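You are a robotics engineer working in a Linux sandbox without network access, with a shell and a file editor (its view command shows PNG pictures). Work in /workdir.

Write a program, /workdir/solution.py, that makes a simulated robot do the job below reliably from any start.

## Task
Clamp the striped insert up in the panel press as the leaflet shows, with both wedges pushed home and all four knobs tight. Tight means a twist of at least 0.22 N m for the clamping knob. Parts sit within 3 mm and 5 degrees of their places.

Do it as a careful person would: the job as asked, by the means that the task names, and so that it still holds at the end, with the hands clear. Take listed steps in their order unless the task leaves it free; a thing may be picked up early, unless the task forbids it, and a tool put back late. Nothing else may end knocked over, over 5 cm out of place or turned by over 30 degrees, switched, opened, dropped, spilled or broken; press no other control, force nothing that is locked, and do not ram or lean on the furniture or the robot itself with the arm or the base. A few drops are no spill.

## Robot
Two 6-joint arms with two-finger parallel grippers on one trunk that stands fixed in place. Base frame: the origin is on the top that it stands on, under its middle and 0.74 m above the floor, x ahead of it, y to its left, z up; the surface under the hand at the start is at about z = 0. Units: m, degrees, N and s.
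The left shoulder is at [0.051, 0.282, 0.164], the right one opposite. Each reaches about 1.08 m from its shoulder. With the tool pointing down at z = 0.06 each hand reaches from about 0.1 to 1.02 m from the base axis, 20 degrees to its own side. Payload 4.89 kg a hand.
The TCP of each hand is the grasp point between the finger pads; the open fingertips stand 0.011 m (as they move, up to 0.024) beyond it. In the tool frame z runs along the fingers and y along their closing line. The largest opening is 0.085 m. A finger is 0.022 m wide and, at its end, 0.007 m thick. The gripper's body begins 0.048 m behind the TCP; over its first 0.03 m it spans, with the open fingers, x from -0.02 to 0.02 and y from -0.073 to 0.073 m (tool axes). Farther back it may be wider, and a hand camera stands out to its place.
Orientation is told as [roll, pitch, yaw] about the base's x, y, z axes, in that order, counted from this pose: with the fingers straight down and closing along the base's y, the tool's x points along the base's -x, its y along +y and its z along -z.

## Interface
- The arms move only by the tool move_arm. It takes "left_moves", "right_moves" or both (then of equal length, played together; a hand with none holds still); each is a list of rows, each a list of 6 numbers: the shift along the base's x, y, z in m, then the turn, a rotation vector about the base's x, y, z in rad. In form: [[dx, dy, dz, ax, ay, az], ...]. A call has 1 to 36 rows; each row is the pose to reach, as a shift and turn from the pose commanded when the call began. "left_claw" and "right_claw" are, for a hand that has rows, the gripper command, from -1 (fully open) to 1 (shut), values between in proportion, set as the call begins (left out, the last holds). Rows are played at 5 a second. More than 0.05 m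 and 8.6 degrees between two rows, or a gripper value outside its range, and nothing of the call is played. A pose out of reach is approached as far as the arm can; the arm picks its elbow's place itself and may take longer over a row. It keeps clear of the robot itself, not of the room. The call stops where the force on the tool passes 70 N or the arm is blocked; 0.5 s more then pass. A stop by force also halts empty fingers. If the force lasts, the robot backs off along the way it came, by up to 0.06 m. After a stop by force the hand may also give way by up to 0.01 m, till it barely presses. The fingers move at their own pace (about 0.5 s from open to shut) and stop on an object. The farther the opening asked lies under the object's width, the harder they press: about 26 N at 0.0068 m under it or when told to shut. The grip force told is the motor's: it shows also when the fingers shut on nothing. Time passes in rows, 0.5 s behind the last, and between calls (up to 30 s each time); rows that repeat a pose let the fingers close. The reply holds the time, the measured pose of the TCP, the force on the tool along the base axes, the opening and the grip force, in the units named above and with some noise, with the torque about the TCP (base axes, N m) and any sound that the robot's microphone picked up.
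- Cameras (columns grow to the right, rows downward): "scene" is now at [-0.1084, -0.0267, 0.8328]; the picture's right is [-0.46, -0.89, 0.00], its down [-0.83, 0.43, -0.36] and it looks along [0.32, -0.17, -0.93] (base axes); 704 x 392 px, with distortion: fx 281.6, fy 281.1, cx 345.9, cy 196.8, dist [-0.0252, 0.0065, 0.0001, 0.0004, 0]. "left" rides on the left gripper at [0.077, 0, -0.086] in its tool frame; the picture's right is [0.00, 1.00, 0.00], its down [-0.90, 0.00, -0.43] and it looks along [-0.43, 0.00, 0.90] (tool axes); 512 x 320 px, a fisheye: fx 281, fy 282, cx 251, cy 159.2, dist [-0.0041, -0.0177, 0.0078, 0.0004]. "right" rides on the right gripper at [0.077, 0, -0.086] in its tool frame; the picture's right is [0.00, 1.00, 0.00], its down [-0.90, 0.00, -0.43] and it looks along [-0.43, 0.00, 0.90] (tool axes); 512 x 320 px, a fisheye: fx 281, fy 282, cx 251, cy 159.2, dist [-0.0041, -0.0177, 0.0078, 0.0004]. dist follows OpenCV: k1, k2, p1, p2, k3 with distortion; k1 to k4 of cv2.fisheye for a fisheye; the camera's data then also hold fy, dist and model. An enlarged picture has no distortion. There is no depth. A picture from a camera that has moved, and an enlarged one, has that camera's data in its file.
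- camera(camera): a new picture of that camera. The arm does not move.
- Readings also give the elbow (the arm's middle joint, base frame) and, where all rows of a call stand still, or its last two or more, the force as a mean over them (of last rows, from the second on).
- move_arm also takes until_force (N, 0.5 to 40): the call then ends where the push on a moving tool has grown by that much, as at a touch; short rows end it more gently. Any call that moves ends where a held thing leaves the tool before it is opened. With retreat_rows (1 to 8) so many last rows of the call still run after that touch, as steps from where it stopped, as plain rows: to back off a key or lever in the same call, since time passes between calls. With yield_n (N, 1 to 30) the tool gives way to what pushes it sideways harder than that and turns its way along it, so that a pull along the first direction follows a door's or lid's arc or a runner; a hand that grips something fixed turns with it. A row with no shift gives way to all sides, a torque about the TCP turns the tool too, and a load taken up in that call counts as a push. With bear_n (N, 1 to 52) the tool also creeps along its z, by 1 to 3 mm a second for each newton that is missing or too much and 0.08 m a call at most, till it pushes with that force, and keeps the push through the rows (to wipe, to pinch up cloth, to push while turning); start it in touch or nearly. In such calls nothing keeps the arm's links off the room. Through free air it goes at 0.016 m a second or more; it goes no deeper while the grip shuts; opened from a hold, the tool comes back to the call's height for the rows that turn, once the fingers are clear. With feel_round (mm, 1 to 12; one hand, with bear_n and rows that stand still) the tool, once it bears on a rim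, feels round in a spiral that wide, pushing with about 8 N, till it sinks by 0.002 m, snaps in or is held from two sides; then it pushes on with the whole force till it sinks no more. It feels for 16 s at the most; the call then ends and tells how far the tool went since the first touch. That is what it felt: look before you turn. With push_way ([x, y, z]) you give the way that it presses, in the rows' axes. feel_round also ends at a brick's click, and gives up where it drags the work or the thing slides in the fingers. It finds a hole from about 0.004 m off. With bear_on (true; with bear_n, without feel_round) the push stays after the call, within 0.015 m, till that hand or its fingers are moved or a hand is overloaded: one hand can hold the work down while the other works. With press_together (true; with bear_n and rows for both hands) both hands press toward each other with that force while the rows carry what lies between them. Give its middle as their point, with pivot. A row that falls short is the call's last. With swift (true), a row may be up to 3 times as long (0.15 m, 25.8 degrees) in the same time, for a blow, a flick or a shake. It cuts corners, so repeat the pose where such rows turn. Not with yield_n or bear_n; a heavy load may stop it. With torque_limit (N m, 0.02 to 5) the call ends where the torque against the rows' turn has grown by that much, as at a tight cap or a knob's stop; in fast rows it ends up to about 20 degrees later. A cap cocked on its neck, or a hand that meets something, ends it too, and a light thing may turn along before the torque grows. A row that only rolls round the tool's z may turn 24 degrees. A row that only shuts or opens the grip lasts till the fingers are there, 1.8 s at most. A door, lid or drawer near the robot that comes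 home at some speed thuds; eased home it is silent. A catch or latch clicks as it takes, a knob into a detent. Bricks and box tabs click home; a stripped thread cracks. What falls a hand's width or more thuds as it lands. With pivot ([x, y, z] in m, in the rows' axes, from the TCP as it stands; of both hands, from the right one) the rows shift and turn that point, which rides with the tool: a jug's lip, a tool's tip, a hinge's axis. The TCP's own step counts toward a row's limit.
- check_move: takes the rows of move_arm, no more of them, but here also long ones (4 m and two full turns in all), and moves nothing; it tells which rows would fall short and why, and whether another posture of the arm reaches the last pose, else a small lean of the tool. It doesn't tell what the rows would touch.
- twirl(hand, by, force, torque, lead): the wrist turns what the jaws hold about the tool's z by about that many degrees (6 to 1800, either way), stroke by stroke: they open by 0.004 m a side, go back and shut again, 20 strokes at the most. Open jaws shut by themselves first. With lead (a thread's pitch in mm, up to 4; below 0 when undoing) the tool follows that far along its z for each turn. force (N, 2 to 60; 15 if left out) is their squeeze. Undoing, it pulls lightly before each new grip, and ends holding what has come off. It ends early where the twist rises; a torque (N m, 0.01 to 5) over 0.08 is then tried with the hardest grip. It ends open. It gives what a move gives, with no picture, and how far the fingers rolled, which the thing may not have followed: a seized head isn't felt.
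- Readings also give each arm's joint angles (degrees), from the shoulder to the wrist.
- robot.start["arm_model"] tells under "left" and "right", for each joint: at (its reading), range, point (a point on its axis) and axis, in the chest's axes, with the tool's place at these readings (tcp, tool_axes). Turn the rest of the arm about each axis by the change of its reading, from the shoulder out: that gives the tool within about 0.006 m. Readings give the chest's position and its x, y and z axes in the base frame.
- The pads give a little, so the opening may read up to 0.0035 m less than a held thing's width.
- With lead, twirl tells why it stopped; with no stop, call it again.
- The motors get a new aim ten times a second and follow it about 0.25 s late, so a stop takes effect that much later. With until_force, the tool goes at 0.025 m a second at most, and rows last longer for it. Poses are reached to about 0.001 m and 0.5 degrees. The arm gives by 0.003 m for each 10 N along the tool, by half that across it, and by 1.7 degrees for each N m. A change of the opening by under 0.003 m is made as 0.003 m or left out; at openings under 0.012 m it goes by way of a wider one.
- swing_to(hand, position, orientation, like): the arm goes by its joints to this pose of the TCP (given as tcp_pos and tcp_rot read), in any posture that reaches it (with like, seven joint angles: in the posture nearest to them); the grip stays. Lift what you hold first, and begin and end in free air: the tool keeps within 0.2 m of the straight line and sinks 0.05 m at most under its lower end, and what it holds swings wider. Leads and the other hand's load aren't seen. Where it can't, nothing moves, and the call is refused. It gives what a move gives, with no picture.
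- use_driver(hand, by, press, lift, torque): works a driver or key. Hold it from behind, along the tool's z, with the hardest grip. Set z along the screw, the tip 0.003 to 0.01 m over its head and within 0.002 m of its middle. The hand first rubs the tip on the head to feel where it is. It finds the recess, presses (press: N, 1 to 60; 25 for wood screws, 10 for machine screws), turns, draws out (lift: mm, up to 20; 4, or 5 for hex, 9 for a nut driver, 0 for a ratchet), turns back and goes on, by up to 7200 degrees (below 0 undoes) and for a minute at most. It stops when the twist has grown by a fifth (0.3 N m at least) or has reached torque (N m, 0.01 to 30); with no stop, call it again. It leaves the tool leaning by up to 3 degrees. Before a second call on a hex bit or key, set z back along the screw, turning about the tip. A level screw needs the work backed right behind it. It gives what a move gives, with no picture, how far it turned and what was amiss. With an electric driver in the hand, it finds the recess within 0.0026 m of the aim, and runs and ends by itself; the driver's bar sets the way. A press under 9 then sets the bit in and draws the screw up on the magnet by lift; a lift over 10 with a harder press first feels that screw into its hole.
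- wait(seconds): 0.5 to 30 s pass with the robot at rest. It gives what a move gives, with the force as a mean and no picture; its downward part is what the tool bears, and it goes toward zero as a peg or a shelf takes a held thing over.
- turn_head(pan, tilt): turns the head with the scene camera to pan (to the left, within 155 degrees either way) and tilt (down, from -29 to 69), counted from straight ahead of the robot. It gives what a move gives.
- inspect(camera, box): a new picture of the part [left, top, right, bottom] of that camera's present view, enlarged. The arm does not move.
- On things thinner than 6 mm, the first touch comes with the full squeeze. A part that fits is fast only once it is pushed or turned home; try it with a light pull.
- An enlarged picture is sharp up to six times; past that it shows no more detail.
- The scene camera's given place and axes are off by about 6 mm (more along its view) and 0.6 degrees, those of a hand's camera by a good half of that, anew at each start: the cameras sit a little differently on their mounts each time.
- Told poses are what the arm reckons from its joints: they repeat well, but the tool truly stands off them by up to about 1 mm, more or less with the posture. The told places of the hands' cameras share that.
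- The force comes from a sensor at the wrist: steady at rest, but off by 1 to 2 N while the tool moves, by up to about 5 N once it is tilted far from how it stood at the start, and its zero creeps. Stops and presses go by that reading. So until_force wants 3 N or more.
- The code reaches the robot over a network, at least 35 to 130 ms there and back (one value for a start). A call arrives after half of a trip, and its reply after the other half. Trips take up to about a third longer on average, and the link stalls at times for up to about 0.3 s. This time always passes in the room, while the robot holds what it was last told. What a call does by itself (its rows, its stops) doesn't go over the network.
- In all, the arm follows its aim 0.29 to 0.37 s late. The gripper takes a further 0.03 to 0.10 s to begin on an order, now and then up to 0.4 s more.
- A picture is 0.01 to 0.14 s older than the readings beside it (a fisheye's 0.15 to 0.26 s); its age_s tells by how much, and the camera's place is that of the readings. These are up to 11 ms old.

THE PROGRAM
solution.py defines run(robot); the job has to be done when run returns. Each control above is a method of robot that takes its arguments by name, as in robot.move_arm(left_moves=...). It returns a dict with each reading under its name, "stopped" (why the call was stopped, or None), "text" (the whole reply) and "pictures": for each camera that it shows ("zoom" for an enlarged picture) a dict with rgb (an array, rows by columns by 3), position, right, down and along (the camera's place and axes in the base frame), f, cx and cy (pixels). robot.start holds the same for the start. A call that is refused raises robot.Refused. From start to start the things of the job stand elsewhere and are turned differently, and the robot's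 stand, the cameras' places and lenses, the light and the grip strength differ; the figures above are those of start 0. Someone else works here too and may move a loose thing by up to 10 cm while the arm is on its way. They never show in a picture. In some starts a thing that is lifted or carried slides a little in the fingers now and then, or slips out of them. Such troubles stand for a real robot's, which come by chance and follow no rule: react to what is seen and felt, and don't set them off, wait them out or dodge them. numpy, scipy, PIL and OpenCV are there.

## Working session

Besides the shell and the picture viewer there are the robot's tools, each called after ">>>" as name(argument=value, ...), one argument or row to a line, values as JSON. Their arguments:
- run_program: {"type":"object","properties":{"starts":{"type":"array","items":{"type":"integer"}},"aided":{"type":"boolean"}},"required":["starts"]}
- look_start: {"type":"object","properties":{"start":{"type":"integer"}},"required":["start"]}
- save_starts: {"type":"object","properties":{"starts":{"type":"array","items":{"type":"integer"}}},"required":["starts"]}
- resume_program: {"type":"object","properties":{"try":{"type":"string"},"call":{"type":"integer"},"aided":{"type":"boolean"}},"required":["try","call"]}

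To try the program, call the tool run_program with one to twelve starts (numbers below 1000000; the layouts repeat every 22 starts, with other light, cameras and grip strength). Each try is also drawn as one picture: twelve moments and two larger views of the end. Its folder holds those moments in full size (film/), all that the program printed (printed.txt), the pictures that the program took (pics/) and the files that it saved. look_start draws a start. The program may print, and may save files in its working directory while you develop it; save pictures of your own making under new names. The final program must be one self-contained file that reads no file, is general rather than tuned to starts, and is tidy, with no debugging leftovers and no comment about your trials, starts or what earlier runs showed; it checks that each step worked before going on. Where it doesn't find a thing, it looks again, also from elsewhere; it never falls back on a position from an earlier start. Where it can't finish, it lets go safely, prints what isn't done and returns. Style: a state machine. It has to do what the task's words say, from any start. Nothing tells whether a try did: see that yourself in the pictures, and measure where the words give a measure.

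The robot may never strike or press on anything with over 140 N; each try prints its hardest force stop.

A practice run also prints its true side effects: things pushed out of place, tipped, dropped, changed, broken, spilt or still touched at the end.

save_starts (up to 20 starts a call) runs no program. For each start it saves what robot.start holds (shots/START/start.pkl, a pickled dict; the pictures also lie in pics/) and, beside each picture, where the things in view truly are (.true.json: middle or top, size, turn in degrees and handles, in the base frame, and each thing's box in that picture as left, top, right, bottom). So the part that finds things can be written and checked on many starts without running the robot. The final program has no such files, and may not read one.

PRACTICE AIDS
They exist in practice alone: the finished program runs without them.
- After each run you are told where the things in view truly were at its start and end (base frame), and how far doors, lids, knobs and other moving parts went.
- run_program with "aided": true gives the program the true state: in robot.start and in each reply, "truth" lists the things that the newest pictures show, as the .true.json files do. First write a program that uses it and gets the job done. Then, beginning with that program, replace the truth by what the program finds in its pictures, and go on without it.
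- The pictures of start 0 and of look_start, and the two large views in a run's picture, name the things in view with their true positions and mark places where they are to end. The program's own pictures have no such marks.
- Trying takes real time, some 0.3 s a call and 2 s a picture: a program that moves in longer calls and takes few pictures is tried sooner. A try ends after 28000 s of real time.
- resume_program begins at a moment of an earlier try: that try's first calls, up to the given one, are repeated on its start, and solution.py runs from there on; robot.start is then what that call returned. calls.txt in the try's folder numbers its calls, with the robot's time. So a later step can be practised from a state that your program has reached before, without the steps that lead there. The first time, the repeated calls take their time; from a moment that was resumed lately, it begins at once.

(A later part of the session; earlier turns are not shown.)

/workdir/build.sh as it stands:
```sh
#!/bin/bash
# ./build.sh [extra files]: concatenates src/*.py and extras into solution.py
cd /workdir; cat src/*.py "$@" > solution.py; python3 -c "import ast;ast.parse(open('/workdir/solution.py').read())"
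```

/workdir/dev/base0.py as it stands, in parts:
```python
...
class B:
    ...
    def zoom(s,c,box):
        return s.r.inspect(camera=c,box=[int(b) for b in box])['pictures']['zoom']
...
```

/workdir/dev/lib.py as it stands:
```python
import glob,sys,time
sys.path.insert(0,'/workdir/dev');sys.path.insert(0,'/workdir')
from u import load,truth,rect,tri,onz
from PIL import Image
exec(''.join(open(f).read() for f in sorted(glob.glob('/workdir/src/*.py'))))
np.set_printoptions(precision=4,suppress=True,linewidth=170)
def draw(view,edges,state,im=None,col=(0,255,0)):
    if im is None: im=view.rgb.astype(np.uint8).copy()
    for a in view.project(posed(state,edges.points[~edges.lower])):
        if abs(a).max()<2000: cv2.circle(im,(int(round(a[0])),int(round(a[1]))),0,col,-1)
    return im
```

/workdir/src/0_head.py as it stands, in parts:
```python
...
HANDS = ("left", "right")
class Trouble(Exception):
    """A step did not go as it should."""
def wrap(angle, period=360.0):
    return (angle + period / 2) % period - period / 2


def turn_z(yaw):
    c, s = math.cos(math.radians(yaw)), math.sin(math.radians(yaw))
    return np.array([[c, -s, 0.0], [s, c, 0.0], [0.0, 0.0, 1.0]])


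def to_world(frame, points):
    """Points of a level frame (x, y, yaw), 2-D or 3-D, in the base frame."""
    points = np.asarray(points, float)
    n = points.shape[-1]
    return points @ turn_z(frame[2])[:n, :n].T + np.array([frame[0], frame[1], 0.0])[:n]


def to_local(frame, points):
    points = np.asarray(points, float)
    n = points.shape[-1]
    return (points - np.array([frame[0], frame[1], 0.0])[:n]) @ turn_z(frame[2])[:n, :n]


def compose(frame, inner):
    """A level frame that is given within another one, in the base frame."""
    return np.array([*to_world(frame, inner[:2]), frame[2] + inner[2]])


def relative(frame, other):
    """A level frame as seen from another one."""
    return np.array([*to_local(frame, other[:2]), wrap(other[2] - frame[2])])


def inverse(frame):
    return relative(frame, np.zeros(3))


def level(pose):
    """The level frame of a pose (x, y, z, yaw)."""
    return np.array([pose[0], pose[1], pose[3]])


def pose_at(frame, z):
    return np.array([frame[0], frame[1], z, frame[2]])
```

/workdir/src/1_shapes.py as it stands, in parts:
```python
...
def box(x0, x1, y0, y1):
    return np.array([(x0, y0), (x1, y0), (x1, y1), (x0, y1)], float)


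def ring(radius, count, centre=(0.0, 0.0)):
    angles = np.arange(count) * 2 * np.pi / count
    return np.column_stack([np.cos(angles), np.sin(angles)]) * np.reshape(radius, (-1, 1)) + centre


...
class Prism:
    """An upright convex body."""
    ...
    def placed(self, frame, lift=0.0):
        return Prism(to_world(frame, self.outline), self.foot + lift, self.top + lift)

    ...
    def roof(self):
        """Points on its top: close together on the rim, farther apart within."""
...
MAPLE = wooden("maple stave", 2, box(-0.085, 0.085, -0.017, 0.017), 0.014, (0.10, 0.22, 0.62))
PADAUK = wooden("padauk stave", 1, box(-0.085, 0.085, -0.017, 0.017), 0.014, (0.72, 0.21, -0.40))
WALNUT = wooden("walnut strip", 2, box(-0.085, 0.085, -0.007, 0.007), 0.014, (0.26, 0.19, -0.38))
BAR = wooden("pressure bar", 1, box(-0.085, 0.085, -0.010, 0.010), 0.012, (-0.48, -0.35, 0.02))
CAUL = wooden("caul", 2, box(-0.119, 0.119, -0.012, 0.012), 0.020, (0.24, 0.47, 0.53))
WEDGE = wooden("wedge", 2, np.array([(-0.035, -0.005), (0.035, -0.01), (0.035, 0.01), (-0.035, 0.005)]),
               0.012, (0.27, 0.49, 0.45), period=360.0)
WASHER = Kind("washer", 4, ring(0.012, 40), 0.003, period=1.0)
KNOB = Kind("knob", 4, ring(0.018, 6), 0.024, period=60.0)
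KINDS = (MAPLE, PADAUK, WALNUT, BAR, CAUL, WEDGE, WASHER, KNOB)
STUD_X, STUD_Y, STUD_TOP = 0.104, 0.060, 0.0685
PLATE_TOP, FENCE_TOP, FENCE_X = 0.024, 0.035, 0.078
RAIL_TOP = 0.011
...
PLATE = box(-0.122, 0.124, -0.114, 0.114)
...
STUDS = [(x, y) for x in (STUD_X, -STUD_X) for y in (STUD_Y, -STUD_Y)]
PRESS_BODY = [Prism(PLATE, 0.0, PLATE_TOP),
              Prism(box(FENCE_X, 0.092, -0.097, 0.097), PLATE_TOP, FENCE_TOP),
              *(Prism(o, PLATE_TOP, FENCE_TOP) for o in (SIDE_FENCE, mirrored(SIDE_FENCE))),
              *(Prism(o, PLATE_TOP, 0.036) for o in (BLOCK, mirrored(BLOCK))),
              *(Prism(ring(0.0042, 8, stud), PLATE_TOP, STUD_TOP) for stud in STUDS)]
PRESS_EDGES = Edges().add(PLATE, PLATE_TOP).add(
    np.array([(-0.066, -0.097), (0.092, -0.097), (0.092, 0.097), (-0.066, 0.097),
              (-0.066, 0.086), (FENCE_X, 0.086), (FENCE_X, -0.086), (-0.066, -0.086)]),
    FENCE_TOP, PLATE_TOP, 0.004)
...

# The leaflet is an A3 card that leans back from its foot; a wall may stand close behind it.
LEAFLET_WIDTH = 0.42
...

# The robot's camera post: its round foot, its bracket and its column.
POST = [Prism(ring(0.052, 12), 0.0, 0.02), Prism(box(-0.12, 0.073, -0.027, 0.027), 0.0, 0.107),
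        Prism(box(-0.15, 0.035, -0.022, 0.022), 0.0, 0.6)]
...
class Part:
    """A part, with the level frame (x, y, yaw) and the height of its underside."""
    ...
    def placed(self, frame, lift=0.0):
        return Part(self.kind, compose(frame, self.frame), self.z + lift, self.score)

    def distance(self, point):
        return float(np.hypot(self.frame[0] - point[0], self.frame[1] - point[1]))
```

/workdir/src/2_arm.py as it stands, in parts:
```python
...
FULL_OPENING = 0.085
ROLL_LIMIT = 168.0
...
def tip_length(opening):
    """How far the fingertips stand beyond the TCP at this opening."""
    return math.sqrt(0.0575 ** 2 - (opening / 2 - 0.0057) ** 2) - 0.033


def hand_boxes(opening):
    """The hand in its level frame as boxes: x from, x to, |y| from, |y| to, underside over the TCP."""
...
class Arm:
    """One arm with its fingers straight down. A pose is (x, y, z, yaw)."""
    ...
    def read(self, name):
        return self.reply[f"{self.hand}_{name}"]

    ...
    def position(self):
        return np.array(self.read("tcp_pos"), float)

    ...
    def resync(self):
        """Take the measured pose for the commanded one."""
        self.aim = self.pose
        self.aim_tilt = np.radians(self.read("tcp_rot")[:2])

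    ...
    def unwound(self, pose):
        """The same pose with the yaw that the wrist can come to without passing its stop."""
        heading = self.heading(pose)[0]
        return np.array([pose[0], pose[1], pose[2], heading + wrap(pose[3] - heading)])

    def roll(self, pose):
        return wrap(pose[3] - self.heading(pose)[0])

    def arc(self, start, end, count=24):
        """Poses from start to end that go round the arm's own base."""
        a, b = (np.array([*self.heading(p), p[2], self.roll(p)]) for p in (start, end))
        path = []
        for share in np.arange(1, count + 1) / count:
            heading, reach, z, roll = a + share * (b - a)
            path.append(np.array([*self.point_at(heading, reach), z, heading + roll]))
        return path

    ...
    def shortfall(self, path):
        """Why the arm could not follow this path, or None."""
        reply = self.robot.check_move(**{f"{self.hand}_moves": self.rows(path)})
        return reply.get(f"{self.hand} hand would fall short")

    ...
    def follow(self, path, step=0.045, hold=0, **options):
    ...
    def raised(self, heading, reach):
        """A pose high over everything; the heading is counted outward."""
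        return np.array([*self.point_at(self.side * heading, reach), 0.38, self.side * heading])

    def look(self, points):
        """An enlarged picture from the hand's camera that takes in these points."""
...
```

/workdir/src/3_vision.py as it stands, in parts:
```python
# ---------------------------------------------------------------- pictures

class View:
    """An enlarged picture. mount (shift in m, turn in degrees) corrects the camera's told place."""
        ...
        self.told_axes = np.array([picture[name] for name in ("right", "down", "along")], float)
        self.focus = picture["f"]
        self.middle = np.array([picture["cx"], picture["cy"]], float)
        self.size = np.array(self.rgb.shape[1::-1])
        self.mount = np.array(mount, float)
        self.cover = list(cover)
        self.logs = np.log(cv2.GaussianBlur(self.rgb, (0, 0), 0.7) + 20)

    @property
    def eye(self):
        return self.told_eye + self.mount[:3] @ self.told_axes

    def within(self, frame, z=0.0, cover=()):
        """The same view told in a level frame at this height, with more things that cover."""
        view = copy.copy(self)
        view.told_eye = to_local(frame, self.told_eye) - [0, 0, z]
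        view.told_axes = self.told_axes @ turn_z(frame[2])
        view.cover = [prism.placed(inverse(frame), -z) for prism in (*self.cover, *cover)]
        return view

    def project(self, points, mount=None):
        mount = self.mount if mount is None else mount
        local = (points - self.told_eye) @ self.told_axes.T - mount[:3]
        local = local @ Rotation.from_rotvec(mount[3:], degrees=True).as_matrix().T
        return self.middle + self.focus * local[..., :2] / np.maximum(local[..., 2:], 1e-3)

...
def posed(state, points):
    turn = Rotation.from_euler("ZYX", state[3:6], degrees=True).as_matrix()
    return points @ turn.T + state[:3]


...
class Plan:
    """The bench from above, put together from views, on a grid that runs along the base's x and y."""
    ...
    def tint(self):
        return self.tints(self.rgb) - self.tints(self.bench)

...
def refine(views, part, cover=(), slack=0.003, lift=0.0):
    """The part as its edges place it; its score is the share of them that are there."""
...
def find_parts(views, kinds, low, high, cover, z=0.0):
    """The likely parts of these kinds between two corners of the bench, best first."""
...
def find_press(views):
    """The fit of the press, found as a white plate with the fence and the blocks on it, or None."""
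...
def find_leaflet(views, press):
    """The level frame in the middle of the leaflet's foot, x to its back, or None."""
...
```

View /tmp/m1.png

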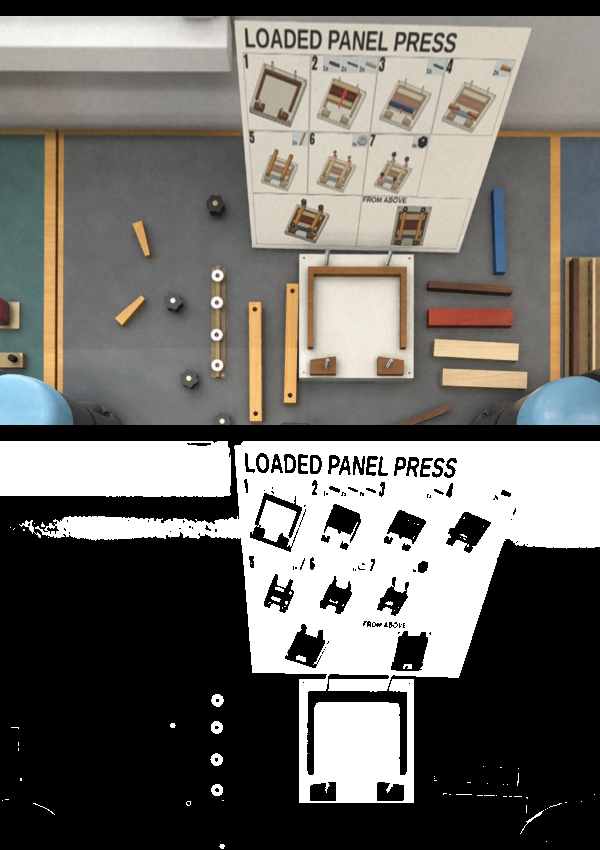

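```bash
cd /workdir && python3 - <<'EOF'
p='src/1_shapes.py'; s=open(p).read()
old=s[s.index("# The leaflet is an A3"):s.index("# The robot's camera post")]
s=s.replace(old,'''# The leaflet: an A3 card that leans back from its foot.
LEAFLET_WIDTH = 0.42
LEAFLET_SHADE = Prism(box(0.0, 0.6, -LEAFLET_WIDTH / 2, LEAFLET_WIDTH / 2), 0.0, 0.03)
LEAFLET_POINTS = np.array([(0.16 * share, y, 0.25 * share) for share in np.linspace(0, 1, 50)
                           for y in np.linspace(-LEAFLET_WIDTH / 2, LEAFLET_WIDTH / 2, 60)])

''')
s=s.replace('''    @property
    def width(self):
        return float(np.ptp(self.outline[:, 1]))
''','''    @property
    def width(self):
        return float(np.ptp(self.outline[:, 1]))

    def span(self, x):
        """The width that fingers meet at this place along it."""
        if self is WEDGE:
            return 0.015 + (x + 0.008) / 7
        return 0.0325 if self is KNOB else self.width
''')
open(p,'w').write(s)
p='src/3_vision.py'; s=open(p).read()
s=s.rstrip('\n')+'''


def find_back_edge(views, press):
    """How far behind the press the bench's wooden edge runs; a wall may rise from there."""
    plan = Plan([view.within(press) for view in views], (0.26, -0.6), (0.7, 0.6), 0.003, 0.0)
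    wooden_share = (plan.tint[..., :2].sum(-1) > 0.3).mean(1)
    return plan.xy[wooden_share.argmax() if wooden_share.max() > 0.3 else -1, 0, 0]


'''
open(p,'w').write(s)
EOF
cat > src/4_plan.py <<'EOF'
# ---------------------------------------------------------------- room to move

class Room:
    """What stands in the way, as points on the tops of things."""

    def __init__(self, points):
        self.points = points

    def near(self, point, radius):
        return Room(self.points[np.linalg.norm(self.points[:, :2] - point[:2], axis=1) < radius])

    def clearance(self, pose, boxes, enough=0.02):
        """The least distance from these boxes of a hand at this pose to anything."""
        points = self.points[self.points[:, 2] > pose[2] + boxes[:, 4].min() - enough]
        x, y = to_local(level(pose), points[:, :2]).T
        y, z = abs(y), points[:, 2] - pose[2]
        least = enough
        for x0, x1, y0, y1, underside in boxes:
            close = (x > x0 - least) & (x < x1 + least) & (y < y1 + least) & (z > underside - least)
            if close.any():
                gaps = [np.maximum(x0 - x[close], x[close] - x1), np.maximum(y0 - y[close], y[close] - y1),
                        underside - z[close]]
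                least = min(least, float(np.linalg.norm(np.maximum(gaps, 0), axis=0).min()))
        return least


def part_box(part):
    """A part as a box in the frame in which it is given."""
    x, y = part.body.outline.T
    return np.array([(x.min(), x.max(), 0.0, abs(y).max(), part.z)])


@dataclass
class Grip:
    """A way to take a part. load is the part in the hand's level frame, with its height from the TCP."""
    pose: np.ndarray
    opening: float
    load: Part
    margin: float
    cost: float


def holds(kind):
    """Places of the hand in a part's frame, each with a cost. They keep a part's end under the camera."""
    if kind.tint is None:
        return [((0.0, 0.0, yaw), 0.0) for yaw in range(0, 360, 60 if kind is KNOB else 15)]
    if kind is WEDGE:
        return [((0.023, 0.0, 0.0), 0.0), ((0.023, 0.0, 180.0), 1.5)]
    least = kind.length / 2 - 0.074 - (0.015 if kind is CAUL else 0.0)
    return [(compose((0, 0, flip), (-least - more, 0, 0)), 40 * more)
            for flip in (0.0, 180.0) for more in (0.0, 0.008, 0.016, 0.024)]


def grips_on(part, room):
    """The grips for which there is room, best first."""
    kind, grips = part.kind, []
    room = room.near(part.frame, kind.length / 2 + 0.13)
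    depth = {BAR: 0.007, WEDGE: 0.009, CAUL: 0.014, KNOB: 0.012, WASHER: 0.006}.get(kind, 0.010)
    if kind is WASHER and part.z < RAIL_TOP / 2:
        depth = 0.0027
    for place, cost in holds(kind):
        frame, span = compose(part.frame, place), kind.span(place[0])
        z = part.z + kind.height - depth + tip_length(span)
        load = Part(kind, relative(frame, part.frame), part.z - z)
        options = []
        for play in (0.007, 0.0045, 0.003, 0.002):
            pose, opening = pose_at(frame, z), span + 2 * play
            margin = min(0.7 * play, room.clearance(pose, hand_boxes(opening)))
            options.append(Grip(pose, opening, load, margin, cost + 1000 * (0.005 - margin)))
        grips.append(max(options, key=lambda grip: grip.margin))
    return sorted((grip for grip in grips if grip.margin > 0.0013), key=lambda grip: grip.cost)


def drags_for(part, room):
    """Ways to draw a hemmed-in part clear with the fingertips on its top: pose, opening and shift."""
    kind, drags = part.kind, []
    room = room.near(part.frame, kind.length / 2 + 0.2)
    opening = max(0.0, 0.4 * kind.length - 0.016)
    z = part.z + kind.height + tip_length(opening)
    body = part_box(Part(kind, np.zeros(3), 0.0))
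    tightest = min(0.003, room.clearance(pose_at(part.frame, part.z + 0.003), body))
    for way in ring(1.0, 8) @ turn_z(part.frame[2])[:2, :2].T:
        best = None
        for length in np.arange(0.003, 0.06, 0.003):
            moved = Part(kind, part.frame + [*(way * length), 0], part.z)
            if room.clearance(pose_at(moved.frame, part.z + 0.003), body) < tightest - 1e-4:
                break
            grips = grips_on(moved, room)
            if grips and (best is None or grips[0].cost + 100 * length < best[0]):
                best = (grips[0].cost + 100 * length, way * length)
            if best and length > np.linalg.norm(best[1]) + 0.007:
                break
        for turn, aside in itertools.product((90.0, -90.0), (0.0, 0.005, -0.005)) if best else ():
            pose = pose_at(compose(part.frame, (0.0, aside, turn)), z)
            margin = min(room.clearance(pose + [*(best[1] * share), 0, 0], hand_boxes(opening), 0.005)
                         for share in (0.0, 0.5, 1.0))
            if margin > 0.002:
                drags.append((best[0] + 100 * abs(aside) - 500 * margin, pose, opening, best[1]))
    return [drag[1:] for drag in sorted(drags, key=lambda drag: drag[0])]


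def routes(arm, goal, boxes, room):
    """Clear paths to a pose, up, across and down: the lowest first."""
    start, goal = arm.aim, arm.unwound(goal)
    for height in (0.115, 0.135, 0.165, 0.21, 0.3):
        a, b = (np.array([p[0], p[1], max(p[2], height), p[3]]) for p in (start, goal))
        needed = min(0.012, *(0.9 * room.clearance(p, boxes) for p in (a, b)))
        count = 2 + int(max(np.linalg.norm(b[:3] - a[:3]) / 0.015, abs(b[3] - a[3]) / 6))
        for across in (np.linspace(a, b, count + 1)[1:], np.array(arm.arc(a, b, count))):
            if all(room.clearance(p, boxes) >= max(needed, 0.004) and arm.clear_of_itself(p, boxes)
                   for p in across):
                yield [a, *across[::-math.ceil(count / 30)][::-1], goal]


EOF
python3 - <<'EOF'
p='/workdir/src/2_arm.py'; s=open(p).read()
s=s.replace('''    def arc(self, start, end, count=24):''','''    def clear_of_itself(self, pose, boxes):
        """Whether these boxes of the hand and its load stay ahead of the arm's own shoulder."""
        corners = np.array([(x, sign * row[3]) for row in boxes for x in row[:2] for sign in (1, -1)])
        heading, reach = self.heading(pose)
        return reach + to_world((0, 0, pose[3] - heading), corners)[:, 0].min() > 0.07

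    def arc(self, start, end, count=24):''')
open(p,'w').write(s)
EOF
cat > src/5_job.py <<'EOF'
# ---------------------------------------------------------------- the job

@dataclass(eq=False)
class Step:
    """A part's place in the press, and where it is set down before it is pushed there."""
    home: Part
    landing: np.ndarray


def leaflet_steps():
    steps, edge = [], FENCE_X
    for kind in (MAPLE, WALNUT, PADAUK, WALNUT, MAPLE, BAR):
        home = np.array([edge - kind.width / 2, 0.0, 90.0])
        steps.append(Step(Part(kind, home, PLATE_TOP), home - [0.0088 if kind is BAR else 0.018, 0, 0]))
        edge -= kind.width
    for side in (-1, 1):
        home = np.array([edge - 0.0075, side * 0.064, side * 94.09])
        steps.append(Step(Part(WEDGE, home, PLATE_TOP), home + [-0.0023, side * 0.033, 0]))
    caul_z = PLATE_TOP + MAPLE.height
    seats = [Part(CAUL, np.array([0.0, y, 0.0]), caul_z) for y in (-STUD_Y, STUD_Y)]
    for kind, z in ((WASHER, caul_z + CAUL.height), (KNOB, caul_z + CAUL.height + WASHER.height)):
        seats += [Part(kind, np.array([*stud, 0.0]), z) for stud in STUDS]
    return steps + [Step(seat, seat.frame) for seat in seats]


class Cell:
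    """The two arms and what is known of the bench."""

    def __init__(self, robot):
        self.robot = robot
        self.arms = [Arm(robot, hand) for hand in HANDS]
        self.arm = self.arms[0]
        self.press = None
        self.fixed = np.vstack([prism.roof() for prism in POST]
                               + [Prism(ring(0.085, 16, arm.base), 0.0, 0.25).roof() for arm in self.arms])
        self.shades = []
        self.loose = []
        self.seated = []
        self.load = None

    # -- what is where

    def bodies(self, without=None):
        """The press, what sits in it and the loose parts."""
        parts = [*self.loose, *(part.placed(self.press) for part in self.seated if part is not without)]
        return [prism.placed(self.press) for prism in PRESS_BODY] + [p.body for p in parts if p is not without]

    def room(self, without=None):
        return Room(np.vstack([self.fixed, *(prism.roof() for prism in self.bodies(without))]))

    def boxes(self, opening=None):
        boxes = hand_boxes(self.arm.width if opening is None else opening)
        return boxes if self.load is None else np.vstack([boxes, part_box(self.load)])

    # -- moving about

    def park(self, arm):
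        if arm.parked:
            return
        high = np.array([arm.aim[0], arm.aim[1], 0.38, arm.aim[3]])
        ready = arm.raised(np.clip(arm.side * arm.heading(high)[0], -15, 160), 0.38)
        if not arm.follow([high, *arm.arc(high, ready), *arm.arc(ready, arm.raised(160, 0.45))]):
            raise Trouble(f"the {arm.hand} arm was stopped on its way aside")
        arm.parked = True

    def use(self, arm):
        """Make this the working arm, with the other one out of its way."""
        for other in self.arms:
            if other is not arm:
                self.park(other)
        if arm.parked and not arm.follow(arm.arc(arm.aim, arm.raised(-15, 0.38))):
            raise Trouble(f"the {arm.hand} arm was stopped on its way to the bench")
        arm.parked, self.arm = False, arm
        if arm.press is not None:
            self.press = arm.press

    def route(self, goal, then=None, opening=None):
        """A path to the goal that the arm can follow, and on to a second pose; None if there is none."""
        arm = self.arm
        beyond = [] if then is None else [arm.unwound(then)]
        if any(abs(arm.roll(pose)) > ROLL_LIMIT for pose in (goal, *beyond)):
            return None
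        for path in itertools.islice(routes(arm, goal, self.boxes(opening), self.room()), 5):
            if not arm.shortfall(path + beyond):
                return path
        return None

    def travel(self, path, opening=None):
        if path is None:
            raise Trouble("no clear way leads there")
        if not self.arm.follow(path, step=0.045 if self.load is None else 0.035, hold=2, opening=opening):
            raise Trouble(f"the arm was stopped on its way: {self.arm.reply['stopped']}")

    def shift(self, pose, **options):
        if not self.arm.line(pose, **options):
            raise Trouble(f"the hand was stopped: {self.arm.reply['stopped']}")

    def height(self, z):
        """The present aim at another height."""
        return pose_at(level(self.arm.aim), z)

    def lower(self, z, force=6.0, step=0.004):
        """Go down to this height or to a touch; how far above it the hand ends."""
        self.arm.line(self.height(z), step=step, until_force=force)
        return self.arm.position[2] - z

    def grip(self, opening):
        """Set the opening and wait for the fingers."""
        self.arm.send([self.arm.aim] * 3, opening)

    # -- looking

    def overview(self):
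        for arm in self.arms:
            self.park(arm)
        self.robot.turn_head(pan=0, tilt=62)
        boxes = [[u - 125, v - 69, u + 125, v + 69] for u in (235, 465) for v in (160, 285)]
        return [View(self.robot.inspect(camera="scene", box=b)["pictures"]["zoom"]) for b in boxes]

    def calibrate(self, arm):
        """Find the press with this hand's camera from several sides, and with it the camera's true mount."""
        self.use(arm)
        corners = to_world(self.press, np.insert(PLATE, 2, FENCE_TOP, axis=1))
        views = []
        for x, y, z, yaw in ((0.0, 0.06, 0.24, 0), (0.0, -0.09, 0.18, 0), (0.0, -0.02, 0.16, -90),
                             (-0.03, 0.0, 0.16, -170), (0.03, 0.03, 0.14, 80)):
            path = self.route(pose_at(compose(self.press, (x, arm.side * y, arm.side * yaw)), z))
            if path:
                self.travel(path, FULL_OPENING)
                views.append(arm.look(corners))
        if len(views) < 3:
            raise Trouble("the press can't be looked at from enough sides")
        state = [*self.press[:2], 0.0, self.press[2], 0.0, 0.0]
        rough = fit_edges(views[:1], PRESS_EDGES, state, [0.012, 0.012, 0.004, 1.0, 0, 0])
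        fit = fit_edges(views, PRESS_EDGES, rough.state * [1, 1, 0, 1, 0, 0], [0.004, 0.004, 0, 0.6, 0, 0],
                        mount_spread=[0.003] * 3 + [0.4] * 3)
        if not fit.holds(0.7, 500):
            raise Trouble("the hand's camera doesn't make out the press")
        arm.mount, arm.press = fit.mount, fit.frame
        self.press = arm.press

    def map_fixtures(self, views, seen_press):
        """Note the leaflet, the wall and the arms' feet."""
        leaflet, back = find_leaflet(views, seen_press), find_back_edge(views, seen_press)
        wall = np.array([(back + 0.005, y, 1.0) for y in np.arange(-0.8, 0.8, 0.01)])
        self.fixed = np.vstack([self.fixed, to_world(self.press, wall)])
        self.shades = [Prism(box(back, 1.0, -1.0, 1.0), 0.0, 0.001).placed(self.press), *POST[:2],
                       *(Prism(ring(0.08, 12, arm.base), 0.0, 0.1) for arm in self.arms)]
        if leaflet is not None:
            leaflet = compose(self.press, relative(seen_press, leaflet))
            self.fixed = np.vstack([self.fixed, to_world(leaflet, LEAFLET_POINTS)])
            self.shades.append(LEAFLET_SHADE.placed(leaflet))

    def map_parts(self, views, seen, wanted):
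        """Find the loose parts in the overview, after laying its press on the one that the hands saw."""
        offset = compose(seen.frame, inverse(self.press))
        views = [view.within(offset, seen.state[2]) for view in views]
        self.loose = []
        kinds = [kind for kind in KINDS if kind in wanted]
        found = find_parts(views, kinds, (-0.12, -0.62), (0.75, 0.62), self.bodies() + self.shades)
        for kind in kinds:
            self.loose += [part for part in found if part.kind is kind][:wanted.count(kind)]

    def map_rail(self):
        """The washers lie on a rail: its ridge runs along the line that most of them are on."""
        spots = np.array([part.frame[:2] for part in self.loose if part.kind is WASHER])
        lines = [np.array([*a, math.degrees(math.atan2(*(b - a)[::-1]))])
                 for a, b in itertools.combinations(spots, 2)]
        if lines:
            line = min(lines, key=lambda f: np.minimum(abs(to_local(f, spots)[:, 1]), 0.01).sum())
            along = to_local(line, spots)[:, 0]
            ridge = Prism(box(along.min() - 0.04, along.max() + 0.04, -0.004, 0.004), 0.0, RAIL_TOP)
            self.fixed = np.vstack([self.fixed, ridge.placed(line).roof()])

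    def locate(self, part):
        """Look for the part under the hand, and note it and its neighbours where they are. None if it's gone."""
        reach = part.kind.length / 2 + 0.035
        view = self.arm.look(np.insert(ring(reach, 12, part.frame[:2]), 2, part.z + 0.01, axis=1))
        self.loose.remove(part)
        cover = [prism.placed(self.press) for prism in PRESS_BODY] + self.shades
        found = find_parts([view], [part.kind], part.frame[:2] - reach - 0.02, part.frame[:2] + reach + 0.02, cover)
        found = [p for p in found if p.score > 0.65 and p.distance(part.frame) < 0.03]
        if not found:
            return None
        part = min(found, key=lambda p: p.distance(part.frame))
        for index, other in enumerate(self.loose):
            if Room(other.body.roof()).clearance(pose_at(part.frame, 0), part_box(Part(part.kind, np.zeros(3))), 0.035) < 0.035:
                seen = refine([view], other, [*cover, part.body], 0.004)
                if seen.score > 0.6:
                    self.loose[index] = seen
        self.loose.append(part)
        return part

    def measure_load(self, slack):
        """Look at the part in the hand and at the press under it; the press's frame as seen."""
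        arm, load = self.arm, self.load
        frame, z = level(arm.pose), arm.position[2]
        near, reach = load.body.outline[:, 0].min(), load.kind.width / 2 + 0.015 + slack
        window = box(max(near - 0.02 - slack, -0.11), 0.02, -reach, reach)
        view = arm.look(to_world(frame, np.insert(window, 2, z + load.z + load.kind.height, axis=1)))
        turn = {WASHER: 0.0, KNOB: 8.0, WEDGE: 3.0}.get(load.kind, 0.7)
        spread = [slack, 0.0007, min(slack, 0.002), turn, 2.0 if load.kind.tint else 0.0, 0.0]
        held = fit_edges([view.within(frame, z)], load.kind.edges, load.state, spread)
        if not held.holds(0.55, 20):
            raise Trouble(f"the {load.kind.name} doesn't show in the hand as it should")
        self.load = Part(load.kind, held.frame, held.state[2])
        cover = [part.placed(self.press).body for part in self.seated] + [self.load.placed(frame, z).body]
        press = fit_edges([view.within(self.press, 0.0, cover)], PRESS_EDGES, np.zeros(6),
                          [0.0006, 0.0006, 0, 0.1, 0, 0], search=False)
        return compose(self.press, press.frame) if press.holds(0.55, 12) else self.press

    def inspect_seat(self, part, slack=0.002):
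        """A part in the press as the hand's camera shows it, in the press's frame; None if it isn't there."""
        corners = posed(part.placed(self.press).state, part.kind.edges.points)
        view = self.arm.look(np.vstack([corners + [dx, dy, 0] for dx, dy in ring(0.02, 4)]))
        cover = [other.placed(self.press).body for other in self.seated if other is not part]
        seen = refine([view.within(self.press, 0.0, cover)], part, (), slack, 0.001)
        return seen if seen.score > 0.5 else None


class Job(Cell):
    """The state machine. Each state is a method that returns the next one."""

    def __init__(self, robot):
        super().__init__(robot)
        self.steps = leaflet_steps()
        self.part = None

    def run(self):
        state = self.survey
        while state is not None:
            try:
                state = state()
            except (Trouble, self.robot.Refused) as trouble:
                print(f"{state.__name__}: {trouble}")
                state = None

    @property
    def step(self):
        return self.steps[0]

    def survey(self):
        views = self.overview()
        seen = find_press(views)
        if seen is None:
            raise Trouble("the press isn't in sight")
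        self.press = seen.frame
        for arm in self.arms:
            self.calibrate(arm)
        self.map_fixtures([view.within(np.zeros(3), seen.state[2]) for view in views], seen.frame)
        self.map_parts(views, seen, [step.home.kind for step in self.steps])
        self.map_rail()
        return self.approach

    def hover(self, pose):
        return pose_at(level(pose), max(0.115, pose[2] + 0.07))

    def effort(self, arm, pose):
        """What it costs to work at this pose with this arm."""
        reach = arm.heading(pose)[1]
        if not 0.16 < reach < 0.88:
            return np.inf
        return (arm is not self.arm) + 30 * max(0.0, 0.24 - reach, reach - 0.7) + abs(arm.roll(pose)) / 200

    def approach(self):
        """Bring a hand over the easiest part of the kind that is due, and look at it."""
        if not self.steps:
            return self.finish
        kind, options = self.step.home.kind, []
        for part in [p for p in self.loose if p.kind is kind]:
            grips = [(grip.cost, grip.pose, grip.opening) for grip in grips_on(part, self.room(part))]
            grips += [(10.0, pose_at(compose(part.frame, (0, 0, yaw)), 0.05), 0.03) for yaw in (0, 180, 90, -90)]
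            options += [(cost + self.effort(arm, pose), part, arm, pose, opening)
                        for cost, pose, opening in grips for arm in self.arms]
        options = sorted((o for o in options if o[0] < np.inf), key=lambda o: o[0])
        for arm in dict.fromkeys(o[2] for o in options):
            self.use(arm)
            for _, part, _, pose, opening in [o for o in options if o[2] is arm][:12]:
                path = self.route(self.hover(pose), pose, opening)
                if path:
                    self.travel(path, opening)
                    self.part = self.locate(part)
                    if self.part is None:
                        raise Trouble(f"the {kind.name} isn't where it was")
                    return self.pick
        raise Trouble(f"no hand can get at a {kind.name}")

    def pick(self):
        arm, part = self.arm, self.part
        grips = grips_on(part, self.room(part))
        for grip in sorted(grips, key=lambda g: g.cost + abs(wrap(g.pose[3] - arm.aim[3])) / 200)[:8]:
            path = self.route(self.hover(grip.pose), grip.pose, grip.opening)
            if path:
                break
        else:
            return self.draw_clear
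        self.travel(path, grip.opening)
        self.shift(grip.pose + [0, 0, 0.035, 0], step=0.02)
        if self.lower(grip.pose[2]) > 0.002:
            raise Trouble(f"the fingers met something beside the {part.kind.name}")
        self.grip(0.0)
        if abs(arm.width - part.kind.span(-grip.load.frame[0] * math.cos(math.radians(grip.load.frame[2])))) > 0.004:
            raise Trouble(f"the fingers didn't shut on the {part.kind.name}")
        self.load = Part(part.kind, grip.load.frame, part.z - arm.position[2])
        self.loose.remove(part)
        self.shift(self.height(grip.pose[2] + 0.03), step=0.01)
        return self.carry

    def draw_clear(self):
        """Draw a part that is hemmed in a little way along the bench, with the fingertips on its top."""
        arm, part = self.arm, self.part
        for pose, opening, shift in drags_for(part, self.room(part))[:8]:
            path = self.route(self.hover(pose), pose, opening)
            if path:
                break
        else:
            raise Trouble(f"there is no room to take the {part.kind.name}")
        self.travel(path, opening)
        self.shift(pose + [0, 0, 0.012, 0], step=0.02)
        if self.lower(pose[2] - 0.002, step=0.002) > 0.0045:
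            raise Trouble(f"the fingers met something over the {part.kind.name}")
        arm.resync()
        arm.line(arm.aim + [*shift, 0, 0], step=0.002, bear_n=8.0)
        arm.resync()
        self.shift(self.height(pose[2] + 0.02), step=0.01)
        part.frame = part.frame + [*shift, 0]
        return self.approach

    def landing_poses(self, press):
        """The poses of the hand that bring its load to the present step's landing."""
        kind = self.load.kind
        period = 15.0 if kind.tint is None else kind.period
        return [pose_at(compose(compose(press, self.step.landing + [0, 0, turn]), inverse(self.load.frame)),
                        self.step.home.z - self.load.z) for turn in np.arange(0, 360, period)]

    def carry(self):
        arm, room = self.arm, self.room()
        kind = self.load.kind
        boxes = hand_boxes(arm.width + 0.004)
        poses = self.landing_poses(self.press)
        poses.sort(key=lambda p: abs(arm.unwound(p)[3] - arm.aim[3]) / 200 + abs(arm.roll(p)) / 200
                   - 200 * room.clearance(p + [0, 0, 0.012, 0], boxes))
        for pose in poses[:8]:
            path = self.route(self.hover(pose), pose)
            if path:
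                break
        self.travel(path)
        if arm.width < kind.span(0) - 0.006:
            raise Trouble(f"the {kind.name} has left the hand")
        return self.seat

    def line_up(self, slack, above):
        """Look, and bring the load this far over its landing; the hand's pose at the landing."""
        arm = self.arm
        poses = self.landing_poses(self.measure_load(slack))
        pose = arm.unwound(min(poses, key=lambda p: abs(wrap(p[3] - arm.aim[3]))))
        if self.load.kind.tint is None:
            pose = pose_at(compose((*compose(level(pose), self.load.frame)[:2], arm.aim[3]),
                                   (*-self.load.frame[:2], 0.0)), pose[2])
        self.shift(pose + [0, 0, above, 0], step=0.015, hold=2)
        return pose

    def seat(self):
        arm, step = self.arm, self.step
        kind = step.home.kind
        obstacle = STUD_TOP if kind in (CAUL, WASHER, KNOB) else PLATE_TOP + MAPLE.height
        above = obstacle - step.home.z + 0.005
        self.line_up(0.008, above)
        pose = self.line_up(0.0015, above - 0.002)
        short = self.lower(pose[2] - 0.002, step=0.003) - 0.002
        print(f"{kind.name}: {1000 * short:.1f} mm over its seat")
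        if kind is KNOB:
            return self.thread
        if short > {BAR: 0.0045, WASHER: 0.0045}.get(kind, 0.0025):
            raise Trouble(f"the {kind.name} doesn't go down")
        arm.resync()
        self.grip(arm.width + (0.004 if kind is BAR else 0.0055))
        self.load = None
        self.shift(self.height(arm.aim[2] + 0.022), step=0.008)
        self.seated.append(Part(kind, step.landing.copy(), step.home.z))
        return self.push_up if kind.length == BAR.length else self.check

    def push_up(self):
        """Push the stave or bar against what is there before it, with shut fingers."""
        arm, home = self.arm, self.step.home
        yaw = wrap(arm.aim[3] - self.press[2] - 90, 180) * 0 + 180 * round((arm.aim[3] - self.press[2] - 90) / 180) + 90
        z = PLATE_TOP + 0.003 + tip_length(0.0)
        start = self.step.landing[0] - home.kind.width / 2 - 0.018
        end = home.frame[0] - home.kind.width / 2 - 0.0125
        self.shift(pose_at(compose(self.press, (start, 0.0, yaw)), z + 0.022), step=0.015, opening=0.0, hold=2)
        if self.lower(z) > 0.002:
            raise Trouble(f"the fingers met something behind the {home.kind.name}")
        arm.line(pose_at(compose(self.press, (end + 0.003, 0.0, yaw)), z), step=0.003, until_force=15.0)
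        print(f"pushed to {1000 * (to_local(self.press, arm.position[:2])[0] - end):.1f} F {arm.force}")
        self.shift(pose_at(compose(self.press, (end - 0.005, 0.0, yaw)), z), step=0.01)
        self.seated[-1].frame = home.frame.copy()
        return self.check

    def check(self):
        part = self.seated[-1]
        self.shift(self.hover(self.arm.aim), step=0.03, hold=2)
        seen = self.inspect_seat(part)
        print("seen", None if seen is None else (np.round(1000 * (seen.frame - part.frame)[:2], 1), round(wrap(seen.frame[2] - part.frame[2], part.kind.period), 1), round(1000 * (seen.z - part.z), 1), round(seen.score, 2)))
        self.steps.pop(0)
        if part.kind is WEDGE and self.step.home.kind is not WEDGE:
            return self.drive_wedges
        return self.approach

    def drive_wedges(self):
        return None

    def thread(self):
        return None

    def finish(self):
        return None


def run(robot):
    Job(robot).run()
EOF
cat > dev/debug.py <<'EOF'


# ---- development only: logging
import pickle, time, traceback
np.set_printoptions(precision=4, suppress=True, linewidth=170)
_log = open("log.txt", "w")
def log(*a):
    print(*a, file=_log, flush=True)
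_print = print
def print(*a, **k):
    _print(*a, **k)
    if "file" not in k: _print(*a, file=_log, flush=True)
_fit = fit_edges
def fit_edges(views, edges, state, spread, *a, **k):
    f = _fit(views, edges, state, spread, *a, **k)
    import sys
    who = sys._getframe(1).f_code.co_name
    if who != "refine":
        log("   fit", who, "d", np.round((f.state - np.array(state)) * [1e3, 1e3, 1e3, 1, 1, 1], 2), "sup", round(f.support, 2), f.count, *([np.round(f.mount * [1e3, 1e3, 1e3, 1, 1, 1], 2)] if k.get("mount_spread") else []))
    return f
CALLS = [0]
class Counted:
    def __init__(self, robot): self._r = robot
    def __getattr__(self, name):
        v = getattr(self._r, name)
        if name in ("start", "Refused"): return v
        def call(*a, **k):
            CALLS[0] += 1
            r = v(*a, **k)
            if name == "check_move":
                bad = [r[x] for x in r if "short" in x]
                if bad: log("   #", CALLS[0], "check", str(bad)[:200])
            elif name == "inspect": log("   #", CALLS[0], "inspect", k)
            elif name in ("twirl",) or "feel_round" in k: log("   #", CALLS[0], name, {x: y for x, y in k.items() if "moves" not in x}, {x: y for x, y in r.items() if not x.startswith(("left_", "right_", "chest", "head", "text", "pictures", "truth"))})
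            return r
        return call
_send = Arm.send
def send(self, path, opening=None, **o):
    ok = _send(self, path, opening, **o)
    log("   #", CALLS[0], self.hand[0], len(path), np.round(path[-1], 4), "" if opening is None else round(opening, 4), o or "", "err", np.round((self.position - path[-1][:3]) * 1e3, 1), "F", self.force, "w", self.width, self.reply["stopped"] or "", self.reply.get("sound", ""))
    return ok
Arm.send = send
def _wrap(name):
    f = getattr(Job, name)
    def g(self):
        log("==", name, self.steps[0].home.kind.name if self.steps else "", "call", CALLS[0], "t", round(self.arm.reply["t"]), "cpu", round(time.process_time()))
        pickle.dump(dict(steps=len(self.steps), press=self.press, fixed=self.fixed, shades=[(p.outline, p.foot, p.top) for p in self.shades],
                         loose=[(p.kind.name, p.frame, p.z, p.score) for p in self.loose], seated=[(p.kind.name, p.frame, p.z) for p in self.seated],
                         arms=[(a.mount, a.press, a.parked) for a in self.arms], arm=self.arm.hand), open(f"state_{CALLS[0]}.pkl", "wb")) if name in SNAP else None
        return f(self)
    g.__name__ = name
    setattr(Job, name, g)
SNAP = ("approach", "drive_wedges", "tighten")
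for _n, _f in list(vars(Job).items()):
    if callable(_f) and _f.__code__.co_argcount == 1 and _n not in ("run",): _wrap(_n)
_run = run
def run(robot):
    try: _run(Counted(robot))
    except Exception:
        log(traceback.format_exc()); raise
EOF
./build.sh dev/debug.py; cd dev; python3 - <<'EOF'
from lib import *
for d in sorted(glob.glob('../runs/00[56]_start*')):
    V=[View(load(f)) for f in sorted(glob.glob(d+'/pics/*zoom.png'))[:4]]
    f=find_press(V); V=[v.within(np.zeros(3),f.state[2]) for v in V]
    print(round(find_back_edge(V,f.frame),3),end=' ')
EOF
```

```text
0.386 0.38 0.383 0.386 0.383 0.389 0.386 0.38 0.38 0.383 
```

>>> run_program(
  starts=[0,2,6,17],
)

```text
start 0: the program ran to its end; ended at 149 s after 86 calls; force stops 0; side effects: pp stave0 is still touched; picture: runs/010_start0/film.png
truly, at the start (base frame, m): maple stave middle [0.202, -0.32, 0.007], turned 131.0 degrees; walnut strip middle [0.189, -0.193, 0.007], turned 175.0 degrees; padauk stave middle [0.317, -0.277, 0.007], turned -87.0 degrees; walnut strip middle [0.419, -0.334, 0.007], turned -99.0 degrees; maple stave middle [0.463, -0.103, 0.007], turned -87.0 degrees; pressure bar middle [0.511, -0.419, 0.006], turned 119.0 degrees; wedge middle [0.592, 0.216, 0.006], turned -72.0 degrees; caul middle [0.293, 0.101, 0.01], turned -92.0 degrees; wedge middle [0.473, 0.252, 0.006], turned -91.0 degrees; caul middle [0.333, 0.156, 0.01], turned -85.0 degrees; thick washer middle [0.21, 0.208, 0.013], turned -90.0 degrees; thick washer middle [0.259, 0.21, 0.013], turned -87.0 degrees; thick washer middle [0.33, 0.208, 0.013], turned -90.0 degrees; thick washer middle [0.373, 0.209, 0.013], turned -94.0 degrees; clamping knob middle [0.291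, 0.299, 0.012], turned -126.0 degrees; clamping knob middle [0.071, 0.141, 0.012], turned 101.0 degrees
truly, at the end (base frame, m): maple stave middle [0.347, -0.077, 0.037], turned -90.0 degrees; walnut strip middle [0.189, -0.193, 0.007], turned 175.0 degrees; padauk stave middle [0.317, -0.277, 0.007], turned -87.0 degrees; walnut strip middle [0.419, -0.334, 0.007], turned -99.0 degrees; maple stave middle [0.463, -0.103, 0.007], turned -87.0 degrees; pressure bar middle [0.511, -0.419, 0.006], turned 119.0 degrees; wedge middle [0.592, 0.216, 0.006], turned -72.0 degrees; caul middle [0.293, 0.101, 0.01], turned -92.0 degrees; wedge middle [0.473, 0.252, 0.006], turned -91.0 degrees; caul middle [0.333, 0.156, 0.01], turned -85.0 degrees; thick washer middle [0.21, 0.208, 0.013], turned -90.0 degrees; thick washer middle [0.259, 0.21, 0.013], turned -87.0 degrees; thick washer middle [0.33, 0.208, 0.013], turned -90.0 degrees; thick washer middle [0.373, 0.209, 0.013], turned -94.0 degrees; clamping knob middle [0.291, 0.299, 0.012], turned -126.0 degrees; clamping knob middle [0.071, 0.141, 0.012], turned 101.0 degrees
maple stave: 5.0 mm over its seat
seat: the maple stave doesn't go down

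start 2: the program ran to its end; ended at 153 s after 85 calls; force stops 0; side effects: pp stave3 is still touched; picture: runs/010_start2/film.png
truly, at the start (base frame, m): maple stave middle [0.205, -0.328, 0.007], turned -86.0 degrees; walnut strip middle [0.255, -0.352, 0.007], turned -90.0 degrees; padauk stave middle [0.303, -0.344, 0.007], turned -93.0 degrees; walnut strip middle [0.371, -0.38, 0.007], turned -83.0 degrees; maple stave middle [0.426, -0.356, 0.007], turned 92.0 degrees; pressure bar middle [0.474, -0.352, 0.006], turned -90.0 degrees; wedge middle [0.22, 0.211, 0.006], turned 22.0 degrees; caul middle [0.362, 0.013, 0.01], turned -88.0 degrees; wedge middle [0.56, 0.21, 0.006], turned -76.0 degrees; caul middle [0.325, 0.108, 0.01], turned -90.0 degrees; thick washer middle [0.21, 0.158, 0.013], turned -90.0 degrees; thick washer middle [0.282, 0.156, 0.013], turned -93.0 degrees; thick washer middle [0.33, 0.158, 0.013], turned -90.0 degrees; thick washer middle [0.401, 0.157, 0.013], turned -87.0 degrees; clamping knob middle [0.161, 0.312, 0.012], turned 116.0 degrees; clamping knob middle [0.351, 0.212, 0.012], turned 96.0 degrees
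truly, at the end (base frame, m): maple stave middle [0.205, -0.328, 0.007], turned -86.0 degrees; walnut strip middle [0.255, -0.352, 0.007], turned -90.0 degrees; padauk stave middle [0.303, -0.344, 0.007], turned -93.0 degrees; walnut strip middle [0.324, -0.122, 0.037], turned -90.0 degrees; maple stave middle [0.365, -0.12, 0.031], turned 90.0 degrees; pressure bar middle [0.474, -0.352, 0.006], turned -90.0 degrees; wedge middle [0.22, 0.211, 0.006], turned 22.0 degrees; caul middle [0.362, 0.013, 0.01], turned -88.0 degrees; wedge middle [0.56, 0.21, 0.006], turned -76.0 degrees; caul middle [0.325, 0.108, 0.01], turned -90.0 degrees; thick washer middle [0.21, 0.158, 0.013], turned -90.0 degrees; thick washer middle [0.282, 0.156, 0.013], turned -93.0 degrees; thick washer middle [0.33, 0.158, 0.013], turned -90.0 degrees; thick washer middle [0.401, 0.157, 0.013], turned -87.0 degrees; clamping knob middle [0.161, 0.312, 0.012], turned 116.0 degrees; clamping knob middle [0.351, 0.212, 0.012], turned 96.0 degrees
maple stave: -1.0 mm over its seat
pushed to -0.2 F [-12.6   0.    2.3]
seen (array([-0.2,  0.1]), np.float64(-0.0), np.float64(-0.2), 0.99)
walnut strip: 3.9 mm over its seat
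seat: the walnut strip doesn't go down

start 6: the program ran to its end; ended at 144 s after 65 calls; force stops 0; side effects: pp stave0 is still touched; picture: runs/010_start6/film.png
truly, at the start (base frame, m): maple stave middle [0.05, -0.236, 0.007], turned 176.0 degrees; walnut strip middle [0.242, -0.365, 0.007], turned -90.0 degrees; padauk stave middle [0.304, -0.391, 0.007], turned -96.0 degrees; walnut strip middle [0.366, -0.321, 0.007], turned -89.0 degrees; maple stave middle [0.41, -0.332, 0.007], turned 92.0 degrees; pressure bar middle [0.465, -0.376, 0.006], turned -84.0 degrees; wedge middle [0.429, 0.089, 0.006], turned 167.0 degrees; caul middle [0.34, 0.034, 0.01], turned -86.0 degrees; wedge middle [0.164, 0.266, 0.006], turned -148.0 degrees; caul middle [0.298, 0.34, 0.01], turned 177.0 degrees; thick washer middle [0.21, 0.158, 0.013], turned -90.0 degrees; thick washer middle [0.27, 0.158, 0.013], turned -90.0 degrees; thick washer middle [0.33, 0.158, 0.013], turned -90.0 degrees; thick washer middle [0.39, 0.158, 0.013], turned -90.0 degrees; clamping knob middle [0.097, 0.059, 0.012], turned 101.0 degrees; clamping knob middle [0.157, 0.016, 0.012], turned 76.0 degrees
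truly, at the end (base frame, m): maple stave middle [0.347, -0.126, 0.037], turned 90.0 degrees; walnut strip middle [0.242, -0.365, 0.007], turned -90.0 degrees; padauk stave middle [0.304, -0.391, 0.007], turned -96.0 degrees; walnut strip middle [0.366, -0.321, 0.007], turned -89.0 degrees; maple stave middle [0.41, -0.332, 0.007], turned 92.0 degrees; pressure bar middle [0.465, -0.376, 0.006], turned -84.0 degrees; wedge middle [0.429, 0.089, 0.006], turned 167.0 degrees; caul middle [0.34, 0.034, 0.01], turned -86.0 degrees; wedge middle [0.164, 0.266, 0.006], turned -148.0 degrees; caul middle [0.298, 0.34, 0.01], turned 177.0 degrees; thick washer middle [0.21, 0.158, 0.013], turned -90.0 degrees; thick washer middle [0.27, 0.158, 0.013], turned -90.0 degrees; thick washer middle [0.33, 0.158, 0.013], turned -90.0 degrees; thick washer middle [0.39, 0.158, 0.013], turned -90.0 degrees; clamping knob middle [0.097, 0.059, 0.012], turned 101.0 degrees; clamping knob middle [0.157, 0.016, 0.012], turned 76.0 degrees
maple stave: 4.6 mm over its seat
seat: the maple stave doesn't go down

start 17: the program ran to its end; ended at 118 s after 61 calls; force stops 0; side effects: pp stave4 is still touched; picture: runs/010_start17/film.png
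truly, at the start (base frame, m): maple stave middle [0.049, -0.237, 0.007], turned -159.0 degrees; walnut strip middle [0.203, -0.34, 0.007], turned -100.0 degrees; padauk stave middle [0.456, -0.141, 0.007], turned -90.0 degrees; walnut strip middle [0.32, -0.314, 0.007], turned -118.0 degrees; maple stave middle [0.413, -0.362, 0.007], turned -91.0 degrees; pressure bar middle [0.441, -0.507, 0.006], turned 170.0 degrees; wedge middle [0.592, 0.156, 0.006], turned -154.0 degrees; caul middle [0.275, 0.018, 0.01], turned 94.0 degrees; wedge middle [0.305, 0.32, 0.006], turned 110.0 degrees; caul middle [0.312, 0.095, 0.01], turned -82.0 degrees; thick washer middle [0.212, 0.161, 0.013], turned -94.0 degrees; thick washer middle [0.276, 0.156, 0.013], turned -88.0 degrees; thick washer middle [0.33, 0.158, 0.013], turned -90.0 degrees; thick washer middle [0.383, 0.157, 0.013], turned -84.0 degrees; clamping knob middle [0.015, 0.215, 0.012], turned 174.0 degrees; clamping knob middle [0.065, 0.071, 0.012], turned 168.0 degrees
truly, at the end (base frame, m): maple stave middle [0.049, -0.237, 0.007], turned -159.0 degrees; walnut strip middle [0.203, -0.34, 0.007], turned -100.0 degrees; padauk stave middle [0.456, -0.141, 0.007], turned -90.0 degrees; walnut strip middle [0.32, -0.314, 0.007], turned -118.0 degrees; maple stave middle [0.347, -0.125, 0.037], turned -90.0 degrees; pressure bar middle [0.441, -0.507, 0.006], turned 170.0 degrees; wedge middle [0.592, 0.156, 0.006], turned -154.0 degrees; caul middle [0.275, 0.018, 0.01], turned 94.0 degrees; wedge middle [0.305, 0.32, 0.006], turned 110.0 degrees; caul middle [0.312, 0.095, 0.01], turned -82.0 degrees; thick washer middle [0.212, 0.161, 0.013], turned -94.0 degrees; thick washer middle [0.276, 0.156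, 0.013], turned -88.0 degrees; thick washer middle [0.33, 0.158, 0.013], turned -90.0 degrees; thick washer middle [0.383, 0.157, 0.013], turned -84.0 degrees; clamping knob middle [0.015, 0.215, 0.012], turned 174.0 degrees; clamping knob middle [0.065, 0.071, 0.012], turned 168.0 degrees
maple stave: 4.5 mm over its seat
seat: the maple stave doesn't go down
```

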